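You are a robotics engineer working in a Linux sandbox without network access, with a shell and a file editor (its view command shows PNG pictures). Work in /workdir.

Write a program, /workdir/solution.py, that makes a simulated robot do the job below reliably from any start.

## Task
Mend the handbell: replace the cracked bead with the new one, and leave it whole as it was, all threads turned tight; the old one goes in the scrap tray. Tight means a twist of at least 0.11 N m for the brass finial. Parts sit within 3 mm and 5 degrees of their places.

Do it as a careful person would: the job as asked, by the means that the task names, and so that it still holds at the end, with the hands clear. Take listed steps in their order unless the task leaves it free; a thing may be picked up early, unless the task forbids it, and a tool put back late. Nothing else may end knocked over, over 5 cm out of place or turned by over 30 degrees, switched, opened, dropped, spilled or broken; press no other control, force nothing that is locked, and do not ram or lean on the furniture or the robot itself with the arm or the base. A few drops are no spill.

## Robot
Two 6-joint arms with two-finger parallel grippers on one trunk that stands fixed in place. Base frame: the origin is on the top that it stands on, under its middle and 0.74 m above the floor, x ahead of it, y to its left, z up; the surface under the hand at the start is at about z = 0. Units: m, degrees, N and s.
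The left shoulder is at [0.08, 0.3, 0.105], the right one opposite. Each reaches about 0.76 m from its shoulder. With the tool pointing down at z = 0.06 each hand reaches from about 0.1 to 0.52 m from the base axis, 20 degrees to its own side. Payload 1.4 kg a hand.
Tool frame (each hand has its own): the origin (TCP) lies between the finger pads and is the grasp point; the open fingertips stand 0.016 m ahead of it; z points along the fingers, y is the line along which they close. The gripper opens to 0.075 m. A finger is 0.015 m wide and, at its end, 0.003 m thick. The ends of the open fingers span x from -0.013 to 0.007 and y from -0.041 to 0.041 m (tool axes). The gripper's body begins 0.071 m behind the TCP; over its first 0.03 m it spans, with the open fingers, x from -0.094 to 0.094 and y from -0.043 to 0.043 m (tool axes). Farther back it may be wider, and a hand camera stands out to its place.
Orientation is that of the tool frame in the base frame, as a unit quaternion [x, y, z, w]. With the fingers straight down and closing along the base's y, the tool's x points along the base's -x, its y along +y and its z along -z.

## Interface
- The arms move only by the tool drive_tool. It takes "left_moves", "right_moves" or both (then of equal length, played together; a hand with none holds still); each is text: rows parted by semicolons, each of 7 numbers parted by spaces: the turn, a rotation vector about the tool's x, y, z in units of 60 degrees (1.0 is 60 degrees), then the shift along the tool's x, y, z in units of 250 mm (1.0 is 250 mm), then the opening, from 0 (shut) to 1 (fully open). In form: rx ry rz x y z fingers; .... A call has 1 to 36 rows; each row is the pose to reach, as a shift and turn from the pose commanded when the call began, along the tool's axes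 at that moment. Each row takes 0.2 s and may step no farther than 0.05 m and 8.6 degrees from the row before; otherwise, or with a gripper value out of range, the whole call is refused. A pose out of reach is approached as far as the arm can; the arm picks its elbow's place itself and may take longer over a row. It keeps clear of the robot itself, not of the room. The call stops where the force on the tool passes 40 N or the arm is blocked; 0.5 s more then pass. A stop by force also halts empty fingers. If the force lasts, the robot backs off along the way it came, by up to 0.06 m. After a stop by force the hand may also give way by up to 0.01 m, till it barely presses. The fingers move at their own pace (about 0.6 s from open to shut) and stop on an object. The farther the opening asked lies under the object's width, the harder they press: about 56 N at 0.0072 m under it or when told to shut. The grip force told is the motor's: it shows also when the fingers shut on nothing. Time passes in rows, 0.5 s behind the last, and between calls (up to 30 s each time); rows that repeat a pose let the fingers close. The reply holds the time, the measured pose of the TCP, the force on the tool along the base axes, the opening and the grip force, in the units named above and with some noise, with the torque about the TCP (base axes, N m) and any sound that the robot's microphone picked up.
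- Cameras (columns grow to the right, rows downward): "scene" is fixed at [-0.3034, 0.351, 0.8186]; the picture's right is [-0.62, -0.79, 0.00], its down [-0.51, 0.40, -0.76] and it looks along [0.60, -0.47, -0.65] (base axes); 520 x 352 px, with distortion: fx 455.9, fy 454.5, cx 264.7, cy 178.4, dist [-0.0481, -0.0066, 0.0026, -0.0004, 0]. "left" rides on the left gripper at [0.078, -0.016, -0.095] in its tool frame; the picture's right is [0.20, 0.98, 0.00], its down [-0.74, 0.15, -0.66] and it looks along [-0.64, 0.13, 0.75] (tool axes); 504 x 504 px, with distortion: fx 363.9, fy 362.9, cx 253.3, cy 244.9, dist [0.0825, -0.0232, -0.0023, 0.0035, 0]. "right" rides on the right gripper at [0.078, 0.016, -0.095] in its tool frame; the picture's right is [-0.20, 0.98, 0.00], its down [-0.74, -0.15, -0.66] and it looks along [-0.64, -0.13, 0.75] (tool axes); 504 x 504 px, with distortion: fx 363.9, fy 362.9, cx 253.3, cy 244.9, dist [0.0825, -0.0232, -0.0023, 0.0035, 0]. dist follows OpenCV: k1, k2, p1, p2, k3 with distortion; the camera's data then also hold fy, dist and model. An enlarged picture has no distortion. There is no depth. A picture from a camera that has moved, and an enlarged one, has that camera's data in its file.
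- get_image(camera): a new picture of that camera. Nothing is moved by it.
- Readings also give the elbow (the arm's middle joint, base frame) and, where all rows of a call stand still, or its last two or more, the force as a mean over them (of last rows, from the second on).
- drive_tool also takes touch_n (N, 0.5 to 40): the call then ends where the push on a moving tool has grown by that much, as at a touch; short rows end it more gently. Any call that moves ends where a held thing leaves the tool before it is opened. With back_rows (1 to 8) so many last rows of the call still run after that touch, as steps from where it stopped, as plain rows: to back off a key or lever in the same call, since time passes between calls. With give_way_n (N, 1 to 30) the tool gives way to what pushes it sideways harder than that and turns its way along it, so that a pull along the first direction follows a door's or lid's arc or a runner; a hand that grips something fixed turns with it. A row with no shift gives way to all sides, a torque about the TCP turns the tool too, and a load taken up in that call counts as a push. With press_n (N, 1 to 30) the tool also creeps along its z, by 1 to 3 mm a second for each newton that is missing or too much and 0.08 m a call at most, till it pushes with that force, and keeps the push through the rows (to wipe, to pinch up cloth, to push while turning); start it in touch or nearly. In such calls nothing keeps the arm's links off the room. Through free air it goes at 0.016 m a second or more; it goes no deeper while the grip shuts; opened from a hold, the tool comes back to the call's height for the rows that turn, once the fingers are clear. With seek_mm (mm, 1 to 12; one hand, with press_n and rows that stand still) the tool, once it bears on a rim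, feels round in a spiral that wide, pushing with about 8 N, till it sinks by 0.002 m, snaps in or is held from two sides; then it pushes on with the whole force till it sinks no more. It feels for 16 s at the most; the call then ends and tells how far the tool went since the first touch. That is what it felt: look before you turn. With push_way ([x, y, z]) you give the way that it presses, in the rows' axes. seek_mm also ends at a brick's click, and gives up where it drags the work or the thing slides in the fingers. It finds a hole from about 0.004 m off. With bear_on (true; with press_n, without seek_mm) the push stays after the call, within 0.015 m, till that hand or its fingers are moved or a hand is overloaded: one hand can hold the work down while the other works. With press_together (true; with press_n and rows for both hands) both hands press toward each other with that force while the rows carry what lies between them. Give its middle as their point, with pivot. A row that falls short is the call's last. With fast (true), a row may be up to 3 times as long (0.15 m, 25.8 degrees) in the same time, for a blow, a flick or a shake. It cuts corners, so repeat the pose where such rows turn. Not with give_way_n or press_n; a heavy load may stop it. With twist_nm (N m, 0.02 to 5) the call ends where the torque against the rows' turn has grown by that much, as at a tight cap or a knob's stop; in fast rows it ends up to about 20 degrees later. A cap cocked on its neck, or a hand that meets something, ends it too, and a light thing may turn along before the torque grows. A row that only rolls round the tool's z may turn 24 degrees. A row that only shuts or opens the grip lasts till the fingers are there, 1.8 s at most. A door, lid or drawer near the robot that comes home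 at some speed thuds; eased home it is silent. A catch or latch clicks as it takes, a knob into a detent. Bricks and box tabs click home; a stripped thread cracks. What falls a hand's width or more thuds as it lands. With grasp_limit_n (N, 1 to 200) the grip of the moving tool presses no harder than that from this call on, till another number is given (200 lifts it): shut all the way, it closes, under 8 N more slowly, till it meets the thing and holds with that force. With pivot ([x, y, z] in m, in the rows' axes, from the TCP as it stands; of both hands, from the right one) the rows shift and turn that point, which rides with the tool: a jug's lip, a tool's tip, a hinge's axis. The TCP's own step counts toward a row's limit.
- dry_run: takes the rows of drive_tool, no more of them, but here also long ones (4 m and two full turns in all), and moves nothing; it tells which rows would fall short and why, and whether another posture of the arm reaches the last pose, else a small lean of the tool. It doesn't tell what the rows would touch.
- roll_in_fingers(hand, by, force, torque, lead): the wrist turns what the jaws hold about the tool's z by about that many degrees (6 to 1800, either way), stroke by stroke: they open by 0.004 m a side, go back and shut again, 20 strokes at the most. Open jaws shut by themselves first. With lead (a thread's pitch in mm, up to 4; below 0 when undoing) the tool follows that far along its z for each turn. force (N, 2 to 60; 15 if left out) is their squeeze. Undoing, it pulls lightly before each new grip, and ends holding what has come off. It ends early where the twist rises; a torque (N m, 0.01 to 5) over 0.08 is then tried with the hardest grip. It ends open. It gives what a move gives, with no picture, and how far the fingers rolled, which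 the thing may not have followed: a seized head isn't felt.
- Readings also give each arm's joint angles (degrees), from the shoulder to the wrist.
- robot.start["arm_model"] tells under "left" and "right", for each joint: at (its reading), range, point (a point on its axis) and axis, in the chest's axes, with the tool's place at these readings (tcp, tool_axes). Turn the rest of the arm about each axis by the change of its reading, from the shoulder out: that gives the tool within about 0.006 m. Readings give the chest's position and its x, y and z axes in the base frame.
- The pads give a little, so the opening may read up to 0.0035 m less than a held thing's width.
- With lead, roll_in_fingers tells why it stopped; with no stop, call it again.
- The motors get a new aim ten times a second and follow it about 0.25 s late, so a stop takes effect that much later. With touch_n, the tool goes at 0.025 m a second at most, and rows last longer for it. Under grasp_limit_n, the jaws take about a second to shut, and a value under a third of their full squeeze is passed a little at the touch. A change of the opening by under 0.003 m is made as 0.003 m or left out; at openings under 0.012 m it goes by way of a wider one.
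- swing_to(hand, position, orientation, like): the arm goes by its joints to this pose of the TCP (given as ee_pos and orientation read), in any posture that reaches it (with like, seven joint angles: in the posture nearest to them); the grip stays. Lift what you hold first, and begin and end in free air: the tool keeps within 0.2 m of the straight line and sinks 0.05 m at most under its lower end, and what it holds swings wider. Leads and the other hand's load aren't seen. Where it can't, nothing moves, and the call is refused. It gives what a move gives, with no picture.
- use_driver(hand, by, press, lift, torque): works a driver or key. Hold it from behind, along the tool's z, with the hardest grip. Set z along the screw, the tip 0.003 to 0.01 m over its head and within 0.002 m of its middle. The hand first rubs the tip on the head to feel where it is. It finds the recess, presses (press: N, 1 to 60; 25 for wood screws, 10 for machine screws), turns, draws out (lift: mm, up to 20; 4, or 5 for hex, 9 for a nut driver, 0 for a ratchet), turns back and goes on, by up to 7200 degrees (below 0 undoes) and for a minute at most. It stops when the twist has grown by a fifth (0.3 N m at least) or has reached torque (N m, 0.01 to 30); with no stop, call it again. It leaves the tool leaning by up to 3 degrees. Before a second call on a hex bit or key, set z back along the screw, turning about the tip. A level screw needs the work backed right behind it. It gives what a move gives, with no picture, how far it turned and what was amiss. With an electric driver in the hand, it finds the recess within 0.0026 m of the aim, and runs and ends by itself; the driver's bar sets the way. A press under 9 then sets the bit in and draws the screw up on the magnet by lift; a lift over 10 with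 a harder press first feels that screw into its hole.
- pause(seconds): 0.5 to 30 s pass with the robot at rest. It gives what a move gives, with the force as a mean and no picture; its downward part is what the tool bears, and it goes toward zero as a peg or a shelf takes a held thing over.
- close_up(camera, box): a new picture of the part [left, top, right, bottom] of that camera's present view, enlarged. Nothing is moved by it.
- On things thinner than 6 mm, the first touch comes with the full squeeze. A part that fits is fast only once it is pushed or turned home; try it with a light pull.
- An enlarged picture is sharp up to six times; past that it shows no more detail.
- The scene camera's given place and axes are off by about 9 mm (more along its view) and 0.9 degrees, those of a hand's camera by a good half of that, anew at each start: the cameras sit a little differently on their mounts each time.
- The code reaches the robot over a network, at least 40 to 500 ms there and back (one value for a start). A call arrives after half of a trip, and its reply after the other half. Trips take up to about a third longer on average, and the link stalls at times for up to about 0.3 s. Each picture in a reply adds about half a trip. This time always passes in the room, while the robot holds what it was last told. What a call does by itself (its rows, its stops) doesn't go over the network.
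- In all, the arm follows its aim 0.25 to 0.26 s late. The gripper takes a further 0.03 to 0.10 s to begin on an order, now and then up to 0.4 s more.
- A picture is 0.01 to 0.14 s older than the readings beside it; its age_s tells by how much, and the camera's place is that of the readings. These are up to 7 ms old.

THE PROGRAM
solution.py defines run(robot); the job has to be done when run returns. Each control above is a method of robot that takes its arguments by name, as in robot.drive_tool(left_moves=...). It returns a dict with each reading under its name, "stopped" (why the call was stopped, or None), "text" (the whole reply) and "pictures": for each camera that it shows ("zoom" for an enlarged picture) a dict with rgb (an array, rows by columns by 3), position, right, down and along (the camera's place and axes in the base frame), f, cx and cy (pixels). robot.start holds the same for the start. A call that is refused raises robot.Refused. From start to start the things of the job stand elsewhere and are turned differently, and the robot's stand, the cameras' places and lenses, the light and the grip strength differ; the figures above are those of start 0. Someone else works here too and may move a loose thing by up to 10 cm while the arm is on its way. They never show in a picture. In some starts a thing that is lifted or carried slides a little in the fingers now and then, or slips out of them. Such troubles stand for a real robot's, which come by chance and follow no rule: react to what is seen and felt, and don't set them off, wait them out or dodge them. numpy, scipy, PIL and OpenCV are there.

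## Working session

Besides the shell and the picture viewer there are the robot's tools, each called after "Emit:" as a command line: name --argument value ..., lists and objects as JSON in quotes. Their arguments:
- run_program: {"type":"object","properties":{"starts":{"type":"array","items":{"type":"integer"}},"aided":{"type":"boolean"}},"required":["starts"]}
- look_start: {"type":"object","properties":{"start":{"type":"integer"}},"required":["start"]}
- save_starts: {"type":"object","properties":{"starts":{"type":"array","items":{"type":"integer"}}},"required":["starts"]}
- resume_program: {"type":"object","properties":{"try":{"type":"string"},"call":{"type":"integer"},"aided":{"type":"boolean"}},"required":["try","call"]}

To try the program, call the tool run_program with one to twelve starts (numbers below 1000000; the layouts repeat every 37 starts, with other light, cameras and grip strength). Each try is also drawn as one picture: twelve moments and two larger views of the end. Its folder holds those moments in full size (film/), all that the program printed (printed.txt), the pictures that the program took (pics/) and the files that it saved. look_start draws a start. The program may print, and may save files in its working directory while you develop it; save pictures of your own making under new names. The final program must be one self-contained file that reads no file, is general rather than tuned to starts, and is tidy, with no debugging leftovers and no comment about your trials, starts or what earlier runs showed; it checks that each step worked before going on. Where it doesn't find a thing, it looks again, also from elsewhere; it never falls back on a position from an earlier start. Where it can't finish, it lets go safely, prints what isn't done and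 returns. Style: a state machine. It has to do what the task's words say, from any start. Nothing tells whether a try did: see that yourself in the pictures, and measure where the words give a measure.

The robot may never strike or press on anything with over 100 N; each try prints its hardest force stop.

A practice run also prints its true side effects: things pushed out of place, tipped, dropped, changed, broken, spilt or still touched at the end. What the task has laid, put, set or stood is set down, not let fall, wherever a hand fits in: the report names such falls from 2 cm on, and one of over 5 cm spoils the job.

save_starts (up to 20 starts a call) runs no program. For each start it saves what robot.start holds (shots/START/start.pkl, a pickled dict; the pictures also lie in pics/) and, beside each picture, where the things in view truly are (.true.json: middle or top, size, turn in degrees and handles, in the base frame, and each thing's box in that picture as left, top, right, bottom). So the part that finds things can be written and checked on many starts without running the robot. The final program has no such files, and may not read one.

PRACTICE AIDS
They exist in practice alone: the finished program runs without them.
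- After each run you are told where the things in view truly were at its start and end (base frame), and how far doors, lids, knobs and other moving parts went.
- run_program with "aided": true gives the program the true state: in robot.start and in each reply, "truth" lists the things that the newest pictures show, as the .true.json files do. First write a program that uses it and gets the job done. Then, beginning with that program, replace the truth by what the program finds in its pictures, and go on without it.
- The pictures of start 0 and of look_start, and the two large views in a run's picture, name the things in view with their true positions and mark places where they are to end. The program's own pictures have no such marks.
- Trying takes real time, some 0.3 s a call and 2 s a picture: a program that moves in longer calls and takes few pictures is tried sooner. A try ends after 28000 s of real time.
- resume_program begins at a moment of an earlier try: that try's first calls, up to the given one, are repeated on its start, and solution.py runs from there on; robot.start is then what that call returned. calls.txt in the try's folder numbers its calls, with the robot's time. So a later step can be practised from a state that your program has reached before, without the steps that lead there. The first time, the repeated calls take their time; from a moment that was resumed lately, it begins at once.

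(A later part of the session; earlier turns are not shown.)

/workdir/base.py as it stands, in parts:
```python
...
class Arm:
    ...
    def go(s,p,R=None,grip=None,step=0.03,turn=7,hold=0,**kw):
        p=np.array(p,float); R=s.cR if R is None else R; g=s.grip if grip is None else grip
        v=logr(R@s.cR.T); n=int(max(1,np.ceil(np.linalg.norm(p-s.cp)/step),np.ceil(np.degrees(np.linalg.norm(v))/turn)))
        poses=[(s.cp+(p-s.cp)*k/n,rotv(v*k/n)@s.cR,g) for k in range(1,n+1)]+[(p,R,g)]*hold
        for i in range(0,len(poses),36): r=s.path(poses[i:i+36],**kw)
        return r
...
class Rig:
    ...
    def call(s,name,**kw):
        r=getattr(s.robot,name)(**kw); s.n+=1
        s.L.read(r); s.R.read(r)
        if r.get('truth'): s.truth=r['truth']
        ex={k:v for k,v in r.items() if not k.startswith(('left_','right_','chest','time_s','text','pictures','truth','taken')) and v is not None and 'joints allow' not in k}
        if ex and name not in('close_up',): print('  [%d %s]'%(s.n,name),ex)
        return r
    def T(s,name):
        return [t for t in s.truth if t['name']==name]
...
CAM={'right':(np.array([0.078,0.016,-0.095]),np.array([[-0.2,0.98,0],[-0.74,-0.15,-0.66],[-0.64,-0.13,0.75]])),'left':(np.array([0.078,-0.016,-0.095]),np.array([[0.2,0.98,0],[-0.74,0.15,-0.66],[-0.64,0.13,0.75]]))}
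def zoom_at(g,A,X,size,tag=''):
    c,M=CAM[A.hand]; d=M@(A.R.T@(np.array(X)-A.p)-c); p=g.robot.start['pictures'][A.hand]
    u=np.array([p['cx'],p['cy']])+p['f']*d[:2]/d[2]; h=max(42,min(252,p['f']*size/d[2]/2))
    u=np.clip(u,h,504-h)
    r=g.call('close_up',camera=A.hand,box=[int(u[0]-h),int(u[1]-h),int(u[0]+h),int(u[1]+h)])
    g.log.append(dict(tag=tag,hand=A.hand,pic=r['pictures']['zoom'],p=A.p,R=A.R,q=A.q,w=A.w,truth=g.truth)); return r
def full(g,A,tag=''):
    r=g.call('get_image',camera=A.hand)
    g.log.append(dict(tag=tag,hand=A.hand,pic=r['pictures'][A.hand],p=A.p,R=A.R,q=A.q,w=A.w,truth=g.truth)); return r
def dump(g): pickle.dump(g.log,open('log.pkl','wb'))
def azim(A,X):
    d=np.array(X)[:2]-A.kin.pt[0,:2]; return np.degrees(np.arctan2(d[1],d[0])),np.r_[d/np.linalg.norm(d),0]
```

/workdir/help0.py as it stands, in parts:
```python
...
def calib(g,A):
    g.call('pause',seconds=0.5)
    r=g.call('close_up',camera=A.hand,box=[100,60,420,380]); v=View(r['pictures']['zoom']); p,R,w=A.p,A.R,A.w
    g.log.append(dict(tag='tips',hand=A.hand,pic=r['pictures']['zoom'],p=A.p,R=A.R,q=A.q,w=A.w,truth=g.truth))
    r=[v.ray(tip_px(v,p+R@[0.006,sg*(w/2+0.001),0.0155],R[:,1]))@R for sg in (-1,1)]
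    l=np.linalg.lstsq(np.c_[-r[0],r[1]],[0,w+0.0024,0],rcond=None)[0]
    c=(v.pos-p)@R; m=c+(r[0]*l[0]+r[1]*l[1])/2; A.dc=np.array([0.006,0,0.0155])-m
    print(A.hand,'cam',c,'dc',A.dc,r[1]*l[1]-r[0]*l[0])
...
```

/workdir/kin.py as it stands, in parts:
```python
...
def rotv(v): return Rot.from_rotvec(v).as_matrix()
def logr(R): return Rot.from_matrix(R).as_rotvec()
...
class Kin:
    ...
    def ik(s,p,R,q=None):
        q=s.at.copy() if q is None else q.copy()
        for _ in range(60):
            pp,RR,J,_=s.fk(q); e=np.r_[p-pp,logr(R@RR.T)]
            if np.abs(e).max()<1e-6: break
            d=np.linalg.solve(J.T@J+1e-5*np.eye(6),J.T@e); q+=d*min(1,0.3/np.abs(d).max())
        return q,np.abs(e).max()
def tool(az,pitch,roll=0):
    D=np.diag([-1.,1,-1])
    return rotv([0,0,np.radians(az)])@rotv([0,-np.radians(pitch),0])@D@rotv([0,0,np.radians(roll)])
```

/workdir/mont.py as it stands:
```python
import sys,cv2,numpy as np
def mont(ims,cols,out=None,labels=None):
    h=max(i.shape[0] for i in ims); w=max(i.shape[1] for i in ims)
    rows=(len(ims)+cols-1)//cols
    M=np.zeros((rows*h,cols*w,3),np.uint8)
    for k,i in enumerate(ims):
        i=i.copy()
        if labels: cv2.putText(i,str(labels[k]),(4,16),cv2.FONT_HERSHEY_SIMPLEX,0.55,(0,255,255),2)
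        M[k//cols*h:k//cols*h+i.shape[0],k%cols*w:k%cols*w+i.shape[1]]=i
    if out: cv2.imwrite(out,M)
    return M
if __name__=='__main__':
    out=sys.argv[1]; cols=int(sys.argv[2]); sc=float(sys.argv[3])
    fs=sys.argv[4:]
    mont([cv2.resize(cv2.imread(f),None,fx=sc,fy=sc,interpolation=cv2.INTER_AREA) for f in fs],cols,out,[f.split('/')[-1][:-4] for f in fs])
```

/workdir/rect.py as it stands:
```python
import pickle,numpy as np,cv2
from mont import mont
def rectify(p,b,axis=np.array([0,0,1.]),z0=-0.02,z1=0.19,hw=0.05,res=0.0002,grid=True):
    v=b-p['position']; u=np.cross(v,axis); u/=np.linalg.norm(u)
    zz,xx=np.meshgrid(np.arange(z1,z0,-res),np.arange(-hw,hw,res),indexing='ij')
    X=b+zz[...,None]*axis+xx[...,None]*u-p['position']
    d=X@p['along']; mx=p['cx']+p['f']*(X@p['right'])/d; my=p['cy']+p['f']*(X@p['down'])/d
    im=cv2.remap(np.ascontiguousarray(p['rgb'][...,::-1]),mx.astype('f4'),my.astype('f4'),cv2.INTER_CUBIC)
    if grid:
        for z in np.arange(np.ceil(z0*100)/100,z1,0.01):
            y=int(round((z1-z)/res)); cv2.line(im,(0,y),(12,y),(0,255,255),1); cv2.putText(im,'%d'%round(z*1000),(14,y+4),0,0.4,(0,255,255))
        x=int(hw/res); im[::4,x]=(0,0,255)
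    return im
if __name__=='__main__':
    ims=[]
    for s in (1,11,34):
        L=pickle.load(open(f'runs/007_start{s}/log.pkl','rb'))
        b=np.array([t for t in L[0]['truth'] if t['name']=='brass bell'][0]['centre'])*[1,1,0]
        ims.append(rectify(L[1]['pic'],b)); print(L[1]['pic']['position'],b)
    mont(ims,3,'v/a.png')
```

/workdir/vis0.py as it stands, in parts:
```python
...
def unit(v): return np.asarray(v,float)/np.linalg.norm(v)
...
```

Emit:
run_program --starts '[1]' --aided true

```text
start 1: the program ran to its end; ended at 30 s after 22 calls; force stops 0; side effects: bl finial is still touched; picture: runs/009_start1/film.png
truly, at the start (base frame, m): brass bell middle [0.26, -0.14, 0.077], turned -117.0 degrees; new bead middle [0.211, -0.167, 0.012], turned -90.0 degrees; silver fluted bead middle [0.26, -0.14, 0.091], turned -117.0 degrees; green barrel bead middle [0.26, -0.14, 0.108], turned -117.0 degrees; orange faceted bead middle [0.26, -0.14, 0.128], turned -117.0 degrees; brass finial middle [0.26, -0.14, 0.158], turned -117.0 degrees; cracked bead middle [0.26, -0.14, 0.074], turned -117.0 degrees; scrap top [0.36, 0.048, 0.004], turned 126.0 degrees; teal stone middle [0.37, 0.445, 0.009], turned -90.0 degrees; pink bead stock jar middle [0.63, -0.41, 0.054], turned -81.0 degrees; scrap tray middle [0.36, 0.048, 0.012], turned 126.0 degrees; leaflet middle [0.548, -0.033, 0.133], turned -90.0 degrees; leaflet middle [0.594, 0.69, 0.133], turned -90.0 degrees
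truly, at the end (base frame, m): brass bell middle [0.262, -0.137, 0.081], turned -75.0 degrees; new bead middle [0.211, -0.167, 0.012], turned -90.0 degrees; silver fluted bead middle [0.262, -0.138, 0.095], turned -75.0 degrees; green barrel bead middle [0.262, -0.138, 0.112], turned -75.0 degrees; orange faceted bead middle [0.262, -0.138, 0.132], turned -75.0 degrees; silver fluted bead middle [0.262, -0.138, 0.145], turned -75.0 degrees; brass finial middle [0.262, -0.138, 0.162], turned -75.0 degrees; cracked bead middle [0.262, -0.137, 0.078], turned -75.0 degrees; scrap top [0.36, 0.048, 0.004], turned 126.0 degrees; teal stone middle [0.37, 0.445, 0.009], turned -90.0 degrees; blue stone middle [0.37, 0.505, 0.008], turned -90.0 degrees; scrap tray middle [0.36, 0.048, 0.012], turned 126.0 degrees; leaflet middle [0.548, -0.033, 0.133], turned -90.0 degrees; leaflet middle [0.594, 0.69, 0.133], turned -90.0 degrees
right cam [ 0.0788  0.0177 -0.0939] dc [-0.0023 -0.0014  0.0073] [-0.0005  0.0774 -0.0004]
bell right [ 0.2562 -0.1322 -0.003 ] [ 0.0367 -0.0259  0.999 ] 271
bell right [ 0.2549 -0.1324 -0.0018] [ 0.0338 -0.0325  0.9989] 191
finial in tool [ 0.0024 -0.0003  0.0032] [ 0.0085 -0.0033 -1.    ] [37.7  8.2 88.2 84.5 87.5 -1.2]
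0.0234 16.0 [-4.6 -3.4  0.7] [-0.07  0.   -0.01]
    brass bell [0.26, -0.139, 0.077] yaw -117.0 tilt 0 | brass finial [0.26, -0.139, 0.158] yaw -117.0 tilt 0
    brass bell [0.26, -0.139, 0.077] yaw -117.0 tilt 0 | brass finial [0.261, -0.139, 0.158] yaw -117.0 tilt 0
0.0234 15.8 [ 1.8  0.  -0.2] [-0.02 -0.08 -0.07]
    brass bell [0.261, -0.141, 0.077] yaw -104.0 tilt 0 | brass finial [0.261, -0.141, 0.158] yaw -104.0 tilt 0
0.0234 15.9 [3.6 2.4 3.3] [ 0.01 -0.03 -0.04]
    brass bell [0.261, -0.141, 0.077] yaw -90.0 tilt 0 | brass finial [0.261, -0.141, 0.158] yaw -90.0 tilt 0
0.0234 16.4 [3.3 3.6 0.9] [ 0.01 -0.08 -0.07]
    brass bell [0.26, -0.141, 0.077] yaw -76.0 tilt 0 | brass finial [0.26, -0.141, 0.158] yaw -76.0 tilt 0
    brass bell [0.26, -0.141, 0.077] yaw -75.0 tilt 0 | brass finial [0.26, -0.141, 0.158] yaw -75.0 tilt 0
0.0234 15.9 [-3.3 -3.5 -7.7] [-0.03 -0.02 -0.06]
    brass bell [0.262, -0.137, 0.081] yaw -75.0 tilt 1 | brass finial [0.262, -0.138, 0.162] yaw -75.0 tilt 1
```

```bash
cd /workdir; d=$(ls -d runs/* | tail -1); cat $d/printed.txt; python mont.py v/a.png 3 0.9 $(ls $d/pics/*.png | grep -v /000)
```

```text
right cam [ 0.0788  0.0177 -0.0939] dc [-0.0023 -0.0014  0.0073] [-0.0005  0.0774 -0.0004]
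bell right [ 0.2562 -0.1322 -0.003 ] [ 0.0367 -0.0259  0.999 ] 271
bell right [ 0.2549 -0.1324 -0.0018] [ 0.0338 -0.0325  0.9989] 191
finial in tool [ 0.0024 -0.0003  0.0032] [ 0.0085 -0.0033 -1.    ] [37.7  8.2 88.2 84.5 87.5 -1.2]
0.0234 16.0 [-4.6 -3.4  0.7] [-0.07  0.   -0.01]
    brass bell [0.26, -0.139, 0.077] yaw -117.0 tilt 0 | brass finial [0.26, -0.139, 0.158] yaw -117.0 tilt 0
    brass bell [0.26, -0.139, 0.077] yaw -117.0 tilt 0 | brass finial [0.261, -0.139, 0.158] yaw -117.0 tilt 0
0.0234 15.8 [ 1.8  0.  -0.2] [-0.02 -0.08 -0.07]
    brass bell [0.261, -0.141, 0.077] yaw -104.0 tilt 0 | brass finial [0.261, -0.141, 0.158] yaw -104.0 tilt 0
0.0234 15.9 [3.6 2.4 3.3] [ 0.01 -0.03 -0.04]
    brass bell [0.261, -0.141, 0.077] yaw -90.0 tilt 0 | brass finial [0.261, -0.141, 0.158] yaw -90.0 tilt 0
0.0234 16.4 [3.3 3.6 0.9] [ 0.01 -0.08 -0.07]
    brass bell [0.26, -0.141, 0.077] yaw -76.0 tilt 0 | brass finial [0.26, -0.141, 0.158] yaw -76.0 tilt 0
    brass bell [0.26, -0.141, 0.077] yaw -75.0 tilt 0 | brass finial [0.26, -0.141, 0.158] yaw -75.0 tilt 0
0.0234 15.9 [-3.3 -3.5 -7.7] [-0.03 -0.02 -0.06]
    brass bell [0.262, -0.137, 0.081] yaw -75.0 tilt 1 | brass finial [0.262, -0.138, 0.162] yaw -75.0 tilt 1
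```

View /workdir/v/a.png

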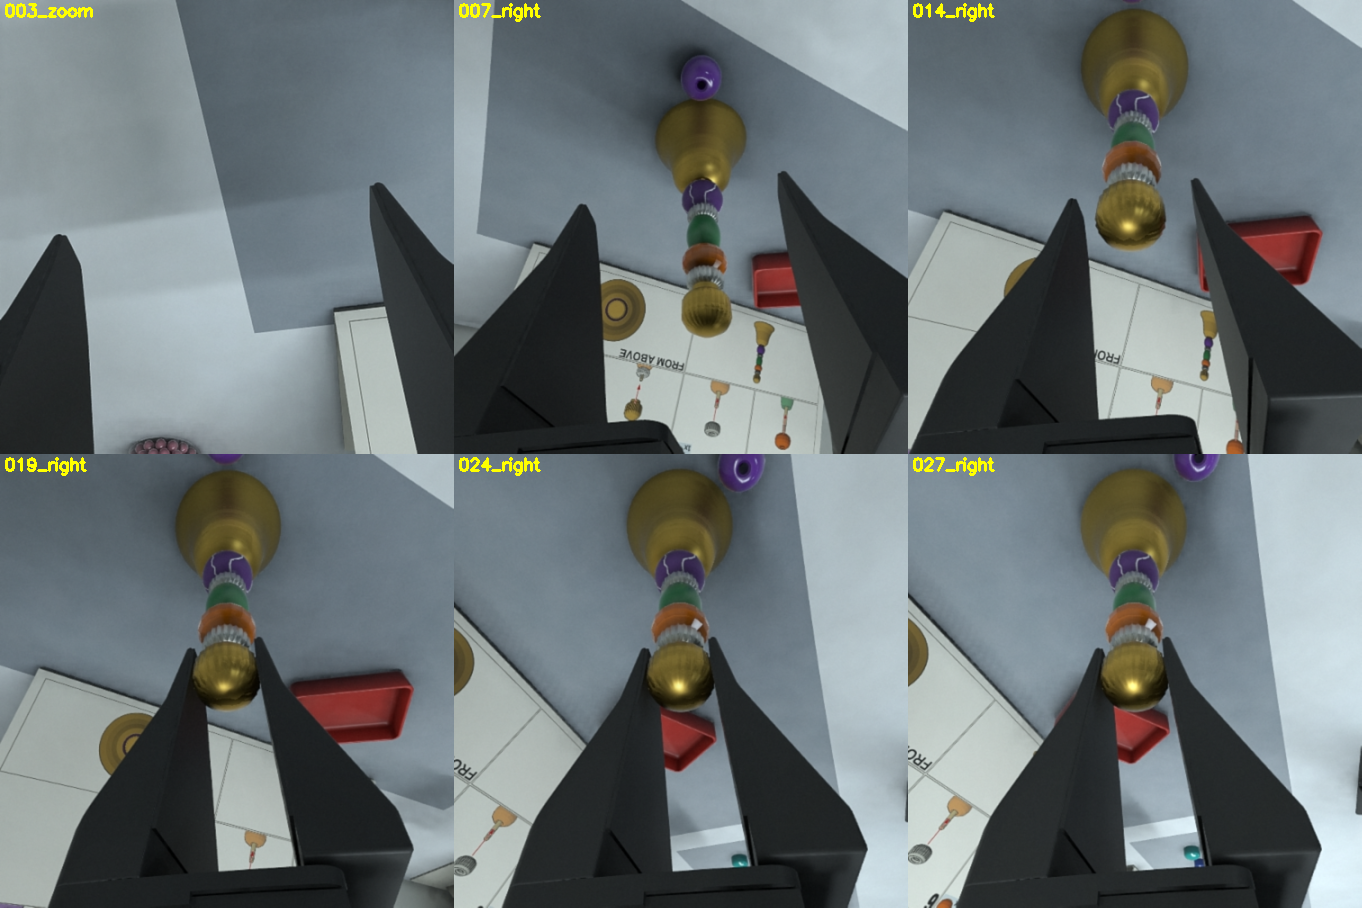

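```bash
cd /workdir; cat > e5.py <<'E'
def run(robot):
    g=Rig(robot); A=g.R; B=g.L
    A.go([0.3,-0.3,0.16],tool(0,0)); A.go([0.28,-0.28,0.12],tool(0,0),grip=0.58,hold=3)
    B.go([0.33,0.28,0.2],tool(-5,35)); B.go([0.24,0.1,0.24],tool(-50,45,0)); B.go([0.27,-0.0,0.24],tool(-80,62,0),hold=3)
    full(g,B); zoom_at(g,B,A.p+0.1*Z,0.32,'side')
    A.go(A.cp,tool(0,0,90),hold=3); zoom_at(g,B,A.p+0.1*Z,0.32,'side')
    A.go(A.cp,tool(0,0,-90),hold=3); zoom_at(g,B,A.p+0.1*Z,0.32,'side')
    A.go(A.cp,tool(0,0,0),hold=3);
    A.go([0.26,-0.24,0.2],rotv([np.radians(80),0,0])@tool(0,0,0),hold=3); zoom_at(g,B,A.p-0.06*A.R[:,2],0.25,'front')
    A.go(A.cp,grip=1,hold=4); zoom_at(g,B,A.p-0.06*A.R[:,2],0.25,'front')
    dump(g)
E
cat kin.py base.py vis0.py help0.py e5.py > solution.py
```

```text
(no output)
```

Emit:
run_program --starts '[22]' --aided true

```text
start 22: the program ran to its end; ended at 28 s after 16 calls; force stops 0; side effects: none; picture: runs/010_start22/film.png
truly, at the start (base frame, m): brass bell middle [0.124, -0.084, 0.077], turned -47.0 degrees; new bead middle [0.221, -0.116, 0.012], turned -90.0 degrees; green barrel bead middle [0.124, -0.084, 0.108], turned -47.0 degrees; orange faceted bead middle [0.124, -0.084, 0.128], turned -47.0 degrees; brass finial middle [0.124, -0.084, 0.158], turned -47.0 degrees; cracked bead middle [0.124, -0.084, 0.074], turned -47.0 degrees; scrap top [0.381, -0.071, 0.004], turned -95.0 degrees; teal stone middle [0.37, 0.345, 0.009], turned -90.0 degrees; white stone middle [0.305, 0.345, 0.007], turned -90.0 degrees; blue stone middle [0.37, 0.405, 0.008], turned -90.0 degrees; red stone middle [0.305, 0.405, 0.009], turned -90.0 degrees; red stone middle [0.24, 0.345, 0.009], turned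 -90.0 degrees; white stone middle [0.24, 0.405, 0.007], turned -90.0 degrees; scrap tray middle [0.381, -0.071, 0.012], turned -95.0 degrees; leaflet middle [0.587, -0.035, 0.133], turned -89.0 degrees; pink bead stock jar middle [0.63, -0.51, 0.054], turned -81.0 degrees
truly, at the end (base frame, m): brass bell middle [0.124, -0.084, 0.077], turned -47.0 degrees; new bead middle [0.221, -0.116, 0.012], turned -90.0 degrees; green barrel bead middle [0.124, -0.084, 0.108], turned -47.0 degrees; orange faceted bead middle [0.124, -0.084, 0.128], turned -47.0 degrees; brass finial middle [0.124, -0.084, 0.158], turned -47.0 degrees; cracked bead middle [0.124, -0.084, 0.074], turned -47.0 degrees; scrap top [0.381, -0.071, 0.004], turned -95.0 degrees; scrap tray middle [0.381, -0.071, 0.012], turned -95.0 degrees; leaflet middle [0.587, -0.035, 0.133], turned -89.0 degrees; red stone middle [0.24, 0.345, 0.009], turned -90.0 degrees; white stone middle [0.305, 0.345, 0.007], turned -90.0 degrees; teal stone middle [0.37, 0.345, 0.009], turned -90.0 degrees
  [13 drive_tool] {'right hand out of reach, approached as far as the arm can': 'row 7 (row 7: joint 4 at its end (1 is at the shoulder); short by 0.004 m and 3.0 degrees)'}
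```

```bash
cd /workdir; d=$(ls -d runs/* | tail -1); python - $d <<'E'
import sys,pickle,numpy as np,cv2
from mont import mont
from rect import rectify
L=pickle.load(open(sys.argv[1]+'/log.pkl','rb'))
ims=[rectify(l['pic'],np.array([0.28,-0.28,0.12]),z0=-0.06,z1=0.26,hw=0.14,res=0.0005) for l in L[1:4]]
ims+=[l['pic']['rgb'][::-1,::-1,::-1] for l in L[4:]]
mont([np.clip((i/255.)**0.6*255,0,255).astype('u1') for i in ims],3,'v/a.png')
E
```

```text
(no output)
```

View /workdir/v/a.png

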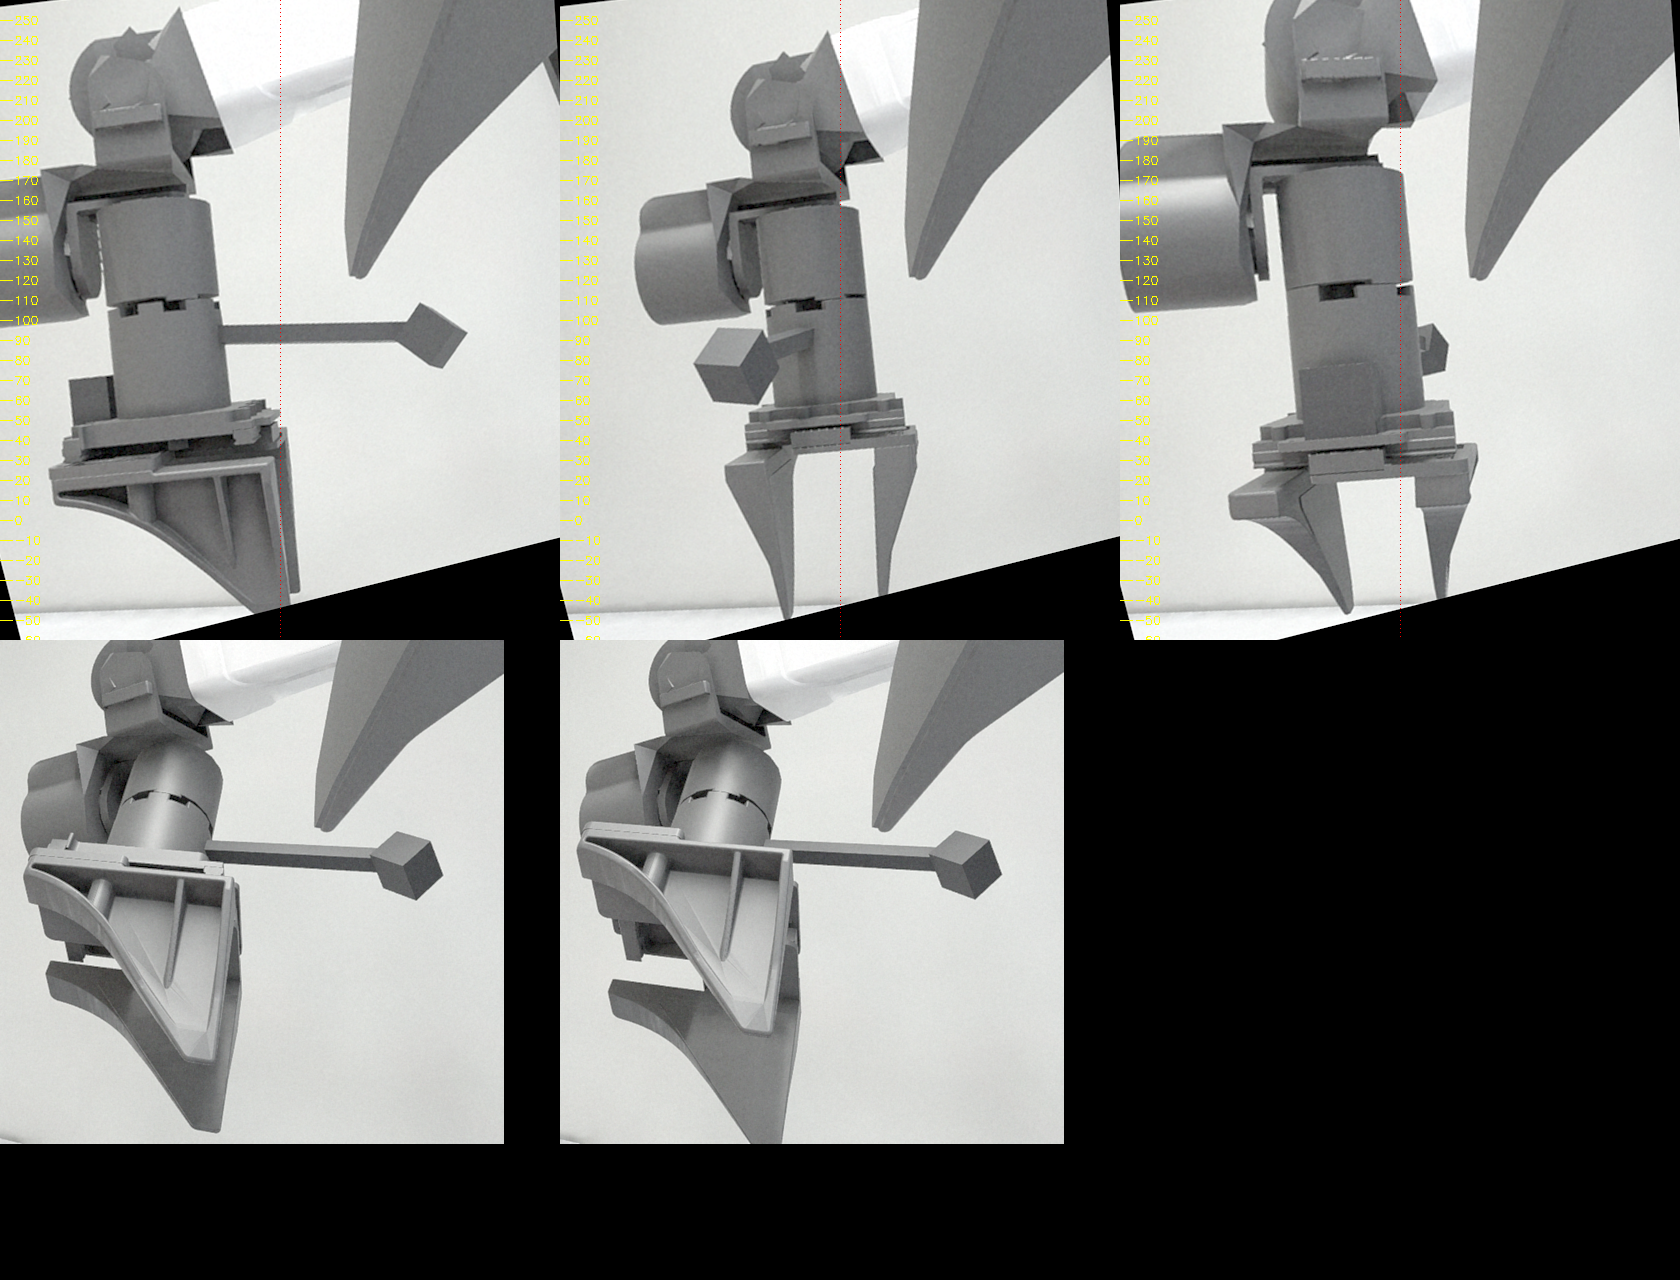

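```bash
cd /workdir; cat > e6.py <<'E'
def hull(w):
    pts=[(x,s*(w/2+y),z) for s in (-1,1) for x,y,z in [(0,0,0.016),(0.006,0.01,-0.025),(-0.04,0.01,-0.03),(-0.094,0.02,-0.06),(0.006,0.025,-0.065),(-0.04,0.025,-0.065),(-0.02,0,-0.01)]]
    pts+=[(x,0,-0.07) for x in (-0.094,-0.06,-0.03,0)]+[(0.09,0,-0.095),(0.09,0,-0.12),(0.04,0,-0.11),(-0.14,0,-0.16),(-0.07,0,-0.12)]
    return np.array(pts)
def run(robot):
    g=Rig(robot); rng=np.random.default_rng(1)
    b=np.array(g.T('brass bell')[0]['centre'])*[1,1,0]; lx=min(t['centre'][0] for t in g.T('leaflet'))-0.11
    for A,n,sg in ((g.R,26,-1),(g.L,14,1)):
        az,e=azim(A,b)
        A.go([0.27,sg*0.28,0.16],tool(0,0),hold=2); calib(g,A)
        c,M=CAM[A.hand]; done=0
        def ok(p,R):
            q,err=A.kin.ik(p,R,A.q)
            if err>1e-4 or (q<A.kin.lim[:,0]+0.05).any() or (q>A.kin.lim[:,1]-0.05).any(): return False
            H=p+hull(0.075)@R.T; d=np.hypot(*(H-b)[:,:2].T)
            if H[:,2].min()<0.05 or ((d<0.06)&(H[:,2]<0.205)).any() or (H[:,0]>lx+0.4*H[:,2]).any() or (np.hypot(*H[:,:2].T)<0.11).any(): return False
            return (np.hypot(*(H-A.kin.pt[0])[:,:2].T)>0.1).all()
        A.go([0.27,sg*0.25,0.2],tool(-sg*15,25))
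        for it in range(40000):
            R=tool(az+rng.uniform(-50,50),rng.uniform(5,50)); ray=R@(M.T@unit([rng.uniform(-0.2,0.2),rng.uniform(-0.35,-0.05),1]))
            p=b+0.09*Z-ray*rng.uniform(0.17,0.32)-R@c
            H=p+hull(0.075)@R.T
            if H[:,2].min()<0.05: continue
            v=logr(R@A.cR.T)
            if not all(ok(A.cp+(p-A.cp)*k/6,rotv(v*k/6)@A.cR) for k in (6,3,1,2,4,5)): continue
            A.go(p,R,hold=3); g.call('pause',seconds=0.5); full(g,A,'bell'); g.log[-1].update(cp=A.cp,cR=A.cR,f=A.f,t=A.t); done+=1
            if done==n: break
        print(done,it)
        A.go(A.cp*[1,1,0]+[0,0,0.24],tool(az,35)); A.go([0.27,sg*0.3,0.22],tool(0,30))
    g.log.append(dict(tag='start',start={k:v for k,v in robot.start.items() if k!='pictures'}))
    dump(g)
E
cat kin.py base.py vis0.py help0.py e6.py > solution.py
```

```text
(no output)
```

Emit:
run_program --starts '[1,3,34,11,29,36]' --aided true

```text
start 1: the program ran to its end; ended at 118 s after 54 calls; force stops 0; side effects: none; picture: runs/011_start1/film.png
truly, at the start (base frame, m): brass bell middle [0.26, -0.14, 0.077], turned -117.0 degrees; new bead middle [0.211, -0.167, 0.012], turned -90.0 degrees; silver fluted bead middle [0.26, -0.14, 0.091], turned -117.0 degrees; green barrel bead middle [0.26, -0.14, 0.108], turned -117.0 degrees; orange faceted bead middle [0.26, -0.14, 0.128], turned -117.0 degrees; brass finial middle [0.26, -0.14, 0.158], turned -117.0 degrees; cracked bead middle [0.26, -0.14, 0.074], turned -117.0 degrees; scrap top [0.36, 0.048, 0.004], turned 126.0 degrees; teal stone middle [0.37, 0.445, 0.009], turned -90.0 degrees; pink bead stock jar middle [0.63, -0.41, 0.054], turned -81.0 degrees; scrap tray middle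 [0.36, 0.048, 0.012], turned 126.0 degrees; leaflet middle [0.548, -0.033, 0.133], turned -90.0 degrees; leaflet middle [0.594, 0.69, 0.133], turned -90.0 degrees
truly, at the end (base frame, m): brass bell middle [0.26, -0.14, 0.077], turned -117.0 degrees; new bead middle [0.211, -0.167, 0.012], turned -90.0 degrees; silver fluted bead middle [0.26, -0.14, 0.091], turned -117.0 degrees; green barrel bead middle [0.26, -0.14, 0.108], turned -117.0 degrees; orange faceted bead middle [0.26, -0.14, 0.128], turned -117.0 degrees; silver fluted bead middle [0.26, -0.14, 0.141], turned -117.0 degrees; brass finial middle [0.26, -0.14, 0.158], turned -117.0 degrees; cracked bead middle [0.26, -0.14, 0.074], turned -117.0 degrees; scrap top [0.36, 0.048, 0.004], turned 126.0 degrees; teal stone middle [0.37, 0.445, 0.009], turned -90.0 degrees; scrap tray middle [0.36, 0.048, 0.012], turned 126.0 degrees; leaflet middle [0.548, -0.033, 0.133], turned -90.0 degrees; pink bead stock jar middle [0.63, -0.41, 0.054], turned -81.0 degrees
right cam [ 0.0788  0.0178 -0.094 ] dc [-0.0023 -0.0014  0.0073] [-0.0005  0.0774 -0.0003]
0 39999
left cam [ 0.0784 -0.0159 -0.0946] dc [ 0.0044  0.0008 -0.002 ] [0.0003 0.0774 0.0002]
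14 52

start 3: the program ran to its end; ended at 165 s after 132 calls; force stops 0; side effects: none; picture: runs/011_start3/film.png
truly, at the start (base frame, m): brass bell middle [0.337, -0.097, 0.077], turned -151.0 degrees; new bead middle [0.308, -0.19, 0.012], turned -121.0 degrees; silver fluted bead middle [0.337, -0.097, 0.091], turned -151.0 degrees; green barrel bead middle [0.337, -0.097, 0.108], turned -151.0 degrees; orange faceted bead middle [0.337, -0.097, 0.128], turned -151.0 degrees; brass finial middle [0.337, -0.097, 0.158], turned -151.0 degrees; cracked bead middle [0.337, -0.097, 0.074], turned -151.0 degrees; scrap top [0.285, 0.037, 0.004], turned 43.0 degrees; teal stone middle [0.37, 0.395, 0.009], turned -90.0 degrees; blue stone middle [0.37, 0.455, 0.008], turned -90.0 degrees; pink bead stock jar middle [0.63, -0.46, 0.054], turned -81.0 degrees; scrap tray middle [0.285, 0.037, 0.012], turned 43.0 degrees; leaflet middle [0.598, 0.046, 0.133], turned -91.0 degrees; leaflet middle [0.594, 0.64, 0.133], turned -90.0 degrees
truly, at the end (base frame, m): brass bell middle [0.337, -0.097, 0.077], turned -151.0 degrees; new bead middle [0.308, -0.19, 0.012], turned -121.0 degrees; silver fluted bead middle [0.337, -0.097, 0.091], turned -151.0 degrees; green barrel bead middle [0.337, -0.097, 0.108], turned -151.0 degrees; orange faceted bead middle [0.337, -0.097, 0.128], turned -151.0 degrees; silver fluted bead middle [0.337, -0.097, 0.141], turned -151.0 degrees; brass finial middle [0.337, -0.097, 0.158], turned -151.0 degrees; cracked bead middle [0.337, -0.097, 0.074], turned -151.0 degrees; scrap top [0.285, 0.037, 0.004], turned 43.0 degrees; white stone middle [0.305, 0.395, 0.007], turned -90.0 degrees; teal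 stone middle [0.37, 0.395, 0.009], turned -90.0 degrees; red stone middle [0.305, 0.455, 0.009], turned -90.0 degrees; blue stone middle [0.37, 0.455, 0.008], turned -90.0 degrees; scrap tray middle [0.285, 0.037, 0.012], turned 43.0 degrees; pink bead stock jar middle [0.63, -0.46, 0.054], turned -81.0 degrees; leaflet middle [0.598, 0.046, 0.133], turned -91.0 degrees
right cam [ 0.0763  0.0156 -0.0936] dc [-0.0051  0.0008  0.0034] [-0.0002  0.0774 -0.0002]
26 204
left cam [ 0.0776 -0.0161 -0.095 ] dc [-0.0113  0.0012  0.009 ] [0.0045 0.077  0.0027]
14 50

start 34: the program ran to its end; ended at 172 s after 132 calls; force stops 0; side effects: none; picture: runs/011_start34/film.png
truly, at the start (base frame, m): brass bell middle [0.309, -0.148, 0.077], turned -47.0 degrees; new bead middle [0.399, -0.174, 0.012], turned -72.0 degrees; silver fluted bead middle [0.309, -0.148, 0.091], turned -47.0 degrees; green barrel bead middle [0.309, -0.148, 0.108], turned -47.0 degrees; orange faceted bead middle [0.309, -0.148, 0.128], turned -47.0 degrees; silver fluted bead middle [0.309, -0.148, 0.141], turned -47.0 degrees; brass finial middle [0.309, -0.148, 0.158], turned -47.0 degrees; cracked bead middle [0.309, -0.148, 0.074], turned -47.0 degrees; scrap top [0.42, 0.008, 0.004], turned -19.0 degrees; teal stone middle [0.42, 0.395, 0.009], turned -90.0 degrees; white stone middle [0.355, 0.395, 0.007], turned -90.0 degrees; blue stone middle [0.42, 0.455, 0.008], turned -90.0 degrees; leaflet middle [0.623, -0.148, 0.133], turned -84.0 degrees; scrap tray middle [0.42, 0.008, 0.012], turned -19.0 degrees; pink bead stock jar middle [0.68, -0.46, 0.054], turned -81.0 degrees; leaflet middle [0.644, 0.64, 0.133], turned -90.0 degrees
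truly, at the end (base frame, m): brass bell middle [0.309, -0.148, 0.077], turned -47.0 degrees; new bead middle [0.399, -0.174, 0.012], turned -72.0 degrees; silver fluted bead middle [0.309, -0.148, 0.091], turned -47.0 degrees; green barrel bead middle [0.309, -0.148, 0.108], turned -47.0 degrees; orange faceted bead middle [0.309, -0.148, 0.128], turned -47.0 degrees; silver fluted bead middle [0.309, -0.148, 0.141], turned -47.0 degrees; brass finial middle [0.309, -0.148, 0.158], turned -47.0 degrees; cracked bead middle [0.309, -0.148, 0.074], turned -47.0 degrees; scrap top [0.42, 0.008, 0.004], turned -19.0 degrees; red stone middle [0.29, 0.395, 0.009], turned -90.0 degrees; white stone middle [0.355, 0.395, 0.007], turned -90.0 degrees; blue stone middle [0.42, 0.455, 0.008], turned -90.0 degrees; scrap tray middle [0.42, 0.008, 0.012], turned -19.0 degrees; leaflet middle [0.623, -0.148, 0.133], turned -84.0 degrees
right cam [ 0.0788  0.0184 -0.0938] dc [-0.0051 -0.0092  0.001 ] [0.0003 0.0774 0.0002]
26 3984
left cam [ 0.0786 -0.0157 -0.0947] dc [-0.0008 -0.0023 -0.0003] [-0.0002  0.0774 -0.0001]
14 44

start 11: the program ran to its end; ended at 171 s after 132 calls; force stops 0; side effects: none; picture: runs/011_start11/film.png
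truly, at the start (base frame, m): brass bell middle [0.309, -0.102, 0.077], turned -76.0 degrees; new bead middle [0.312, -0.213, 0.012], turned -53.0 degrees; silver fluted bead middle [0.309, -0.102, 0.091], turned -76.0 degrees; green barrel bead middle [0.309, -0.102, 0.108], turned -76.0 degrees; orange faceted bead middle [0.309, -0.102, 0.128], turned -76.0 degrees; silver fluted bead middle [0.309, -0.102, 0.141], turned -76.0 degrees; brass finial middle [0.309, -0.102, 0.158], turned -76.0 degrees; cracked bead middle [0.309, -0.102, 0.074], turned -76.0 degrees; scrap top [0.231, 0.042, 0.004], turned 74.0 degrees; teal stone middle [0.32, 0.395, 0.009], turned -90.0 degrees; pink bead stock jar middle [0.58, -0.46, 0.054], turned -81.0 degrees; leaflet middle [0.516, -0.027, 0.133], turned -87.0 degrees; scrap tray middle [0.231, 0.042, 0.012], turned 74.0 degrees; leaflet middle [0.544, 0.64, 0.133], turned -90.0 degrees
truly, at the end (base frame, m): brass bell middle [0.309, -0.102, 0.077], turned -76.0 degrees; new bead middle [0.312, -0.213, 0.012], turned -53.0 degrees; silver fluted bead middle [0.309, -0.102, 0.091], turned -76.0 degrees; green barrel bead middle [0.309, -0.102, 0.108], turned -76.0 degrees; orange faceted bead middle [0.309, -0.102, 0.128], turned -76.0 degrees; silver fluted bead middle [0.309, -0.102, 0.141], turned -76.0 degrees; brass finial middle [0.309, -0.102, 0.158], turned -76.0 degrees; cracked bead middle [0.309, -0.102, 0.074], turned -76.0 degrees; white stone middle [0.255, 0.395, 0.007], turned -90.0 degrees; teal stone middle [0.32, 0.395, 0.009], turned -90.0 degrees; scrap tray middle [0.231, 0.042, 0.012], turned 74.0 degrees; pink bead stock jar middle [0.58, -0.46, 0.054], turned -81.0 degrees; leaflet middle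 [0.516, -0.027, 0.133], turned -87.0 degrees
right cam [ 0.0781  0.0186 -0.0936] dc [ 0.011  -0.0022 -0.0045] [-0.0001  0.0774 -0.0001]
26 328
left cam [ 0.078  -0.0162 -0.095 ] dc [-0.0003  0.0018 -0.0072] [-0.0004  0.0774 -0.0002]
14 47

start 29: the program ran to its end; ended at 124 s after 54 calls; force stops 0; side effects: none; picture: runs/011_start29/film.png
truly, at the start (base frame, m): brass bell middle [0.229, -0.119, 0.077], turned -77.0 degrees; new bead middle [0.278, -0.205, 0.012], turned -58.0 degrees; green barrel bead middle [0.229, -0.119, 0.108], turned -77.0 degrees; orange faceted bead middle [0.229, -0.119, 0.128], turned -77.0 degrees; brass finial middle [0.229, -0.119, 0.158], turned -77.0 degrees; cracked bead middle [0.229, -0.119, 0.074], turned -77.0 degrees; scrap top [0.334, 0.02, 0.004], turned 3.0 degrees; teal stone middle [0.32, 0.395, 0.009], turned -90.0 degrees; pink bead stock jar middle [0.58, -0.46, 0.054], turned -81.0 degrees; white stone middle [0.19, 0.455, 0.007], turned -90.0 degrees; scrap tray middle [0.334, 0.02, 0.012], turned 3.0 degrees; leaflet middle [0.534, 0.003, 0.133], turned -85.0 degrees; leaflet middle [0.544, 0.64, 0.133], turned -90.0 degrees; gilt collar middle [0.283, 0.64, 0.019], turned -90.0 degrees
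truly, at the end (base frame, m): brass bell middle [0.229, -0.119, 0.077], turned -77.0 degrees; new bead middle [0.278, -0.205, 0.012], turned -58.0 degrees; silver fluted bead middle [0.229, -0.119, 0.091], turned -77.0 degrees; green barrel bead middle [0.229, -0.119, 0.108], turned -77.0 degrees; orange faceted bead middle [0.229, -0.119, 0.128], turned -77.0 degrees; silver fluted bead middle [0.229, -0.119, 0.141], turned -77.0 degrees; brass finial middle [0.229, -0.119, 0.158], turned -77.0 degrees; cracked bead middle [0.229, -0.119, 0.074], turned -77.0 degrees; scrap top [0.334, 0.02, 0.004], turned 3.0 degrees; white stone middle [0.255, 0.395, 0.007], turned -90.0 degrees; teal stone middle [0.32, 0.395, 0.009], turned -90.0 degrees; red stone middle [0.19, 0.395, 0.009], turned -90.0 degrees; scrap tray middle [0.334, 0.02, 0.012], turned 3.0 degrees; pink bead stock jar middle [0.58, -0.46, 0.054], turned -81.0 degrees; gilt collar middle [0.283, 0.64, 0.019], turned -90.0 degrees; leaflet middle [0.534, 0.003, 0.133], turned -85.0 degrees
right cam [ 0.0801  0.0173 -0.0934] dc [-0.007  -0.0025  0.0018] [-0.0002  0.0773 -0.0002]
0 39999
left cam [ 0.0783 -0.0163 -0.095 ] dc [-0.0004  0.0002  0.0093] [0.0002 0.0773 0.0002]
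14 67

start 36: the program crashed; ended at 109 s after 87 calls; force stops 0; side effects: none; picture: runs/011_start36/film.png
truly, at the start (base frame, m): brass bell middle [0.285, -0.104, 0.077], turned -155.0 degrees; new bead middle [0.139, -0.231, 0.012], turned -121.0 degrees; green barrel bead middle [0.285, -0.104, 0.108], turned -155.0 degrees; orange faceted bead middle [0.285, -0.104, 0.128], turned -155.0 degrees; silver fluted bead middle [0.285, -0.104, 0.141], turned -155.0 degrees; brass finial middle [0.285, -0.104, 0.158], turned -155.0 degrees; cracked bead middle [0.285, -0.104, 0.074], turned -155.0 degrees; scrap top [0.34, 0.06, 0.004], turned -90.0 degrees; teal stone middle [0.37, 0.295, 0.009], turned -90.0 degrees; blue stone middle [0.37, 0.355, 0.008], turned -90.0 degrees; white stone middle [0.305, 0.295, 0.007], turned -90.0 degrees; red stone middle [0.305, 0.355, 0.009], turned -90.0 degrees; red stone middle [0.24, 0.295, 0.009], turned -90.0 degrees; white stone middle [0.24, 0.355, 0.007], turned -90.0 degrees; scrap tray middle [0.34, 0.06, 0.012], turned -90.0 degrees; leaflet middle [0.551, -0.054, 0.133], turned -84.0 degrees
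truly, at the end (base frame, m): brass bell middle [0.285, -0.104, 0.077], turned -155.0 degrees; new bead middle [0.139, -0.231, 0.012], turned -121.0 degrees; green barrel bead middle [0.285, -0.104, 0.108], turned -155.0 degrees; orange faceted bead middle [0.285, -0.104, 0.128], turned -155.0 degrees; silver fluted bead middle [0.285, -0.104, 0.141], turned -155.0 degrees; brass finial middle [0.285, -0.104, 0.158], turned -155.0 degrees; cracked bead middle [0.285, -0.104, 0.074], turned -155.0 degrees; scrap top [0.34, 0.06, 0.004], turned -90.0 degrees; red stone middle [0.24, 0.295, 0.009], turned -90.0 degrees; white stone middle [0.305, 0.295, 0.007], turned -90.0 degrees; red stone middle [0.305, 0.355, 0.009], turned -90.0 degrees; white stone middle [0.24, 0.355, 0.007], turned -90.0 degrees; teal stone middle [0.37, 0.295, 0.009], turned -90.0 degrees; blue stone middle [0.37, 0.355, 0.008], turned -90.0 degrees; scrap tray middle [0.34, 0.06, 0.012], turned -90.0 degrees; gilt collar middle [0.333, 0.54, 0.019], turned -90.0 degrees
right cam [ 0.0802  0.0148 -0.0933] dc [-0.0072 -0.0012  0.0074] [-0.      0.0775  0.    ]
26 829
Traceback (most recent call last):
  File "solution.py", line 240, in run
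    A.go([0.27,sg*0.28,0.16],tool(0,0),hold=2); calib(g,A)
                                                ~~~~~^^^^^
  File "solution.py", line 215, in calib
    r=[v.ray(tip_px(v,p+R@[0.006,sg*(w/2+0.001),0.0155],R[:,1]))@R for sg in (-1,1)]
       ~~~~~^^^^^^^^^^^^^^^^^^^^^^^^^^^^^^^^^^^^^^^^^^^^^^^^^^^^
  File "solution.py", line 106, in ray
    d=np.concatenate([(np.asarray(u)-s.c)/s.f,np.ones(np.shape(u)[:-1]+(1,))],-1)@s.R.T
                       ~~~~~~~~~~~~~^~~~
TypeError: unsupported operand type(s) for -: 'NoneType' and 'float'
```

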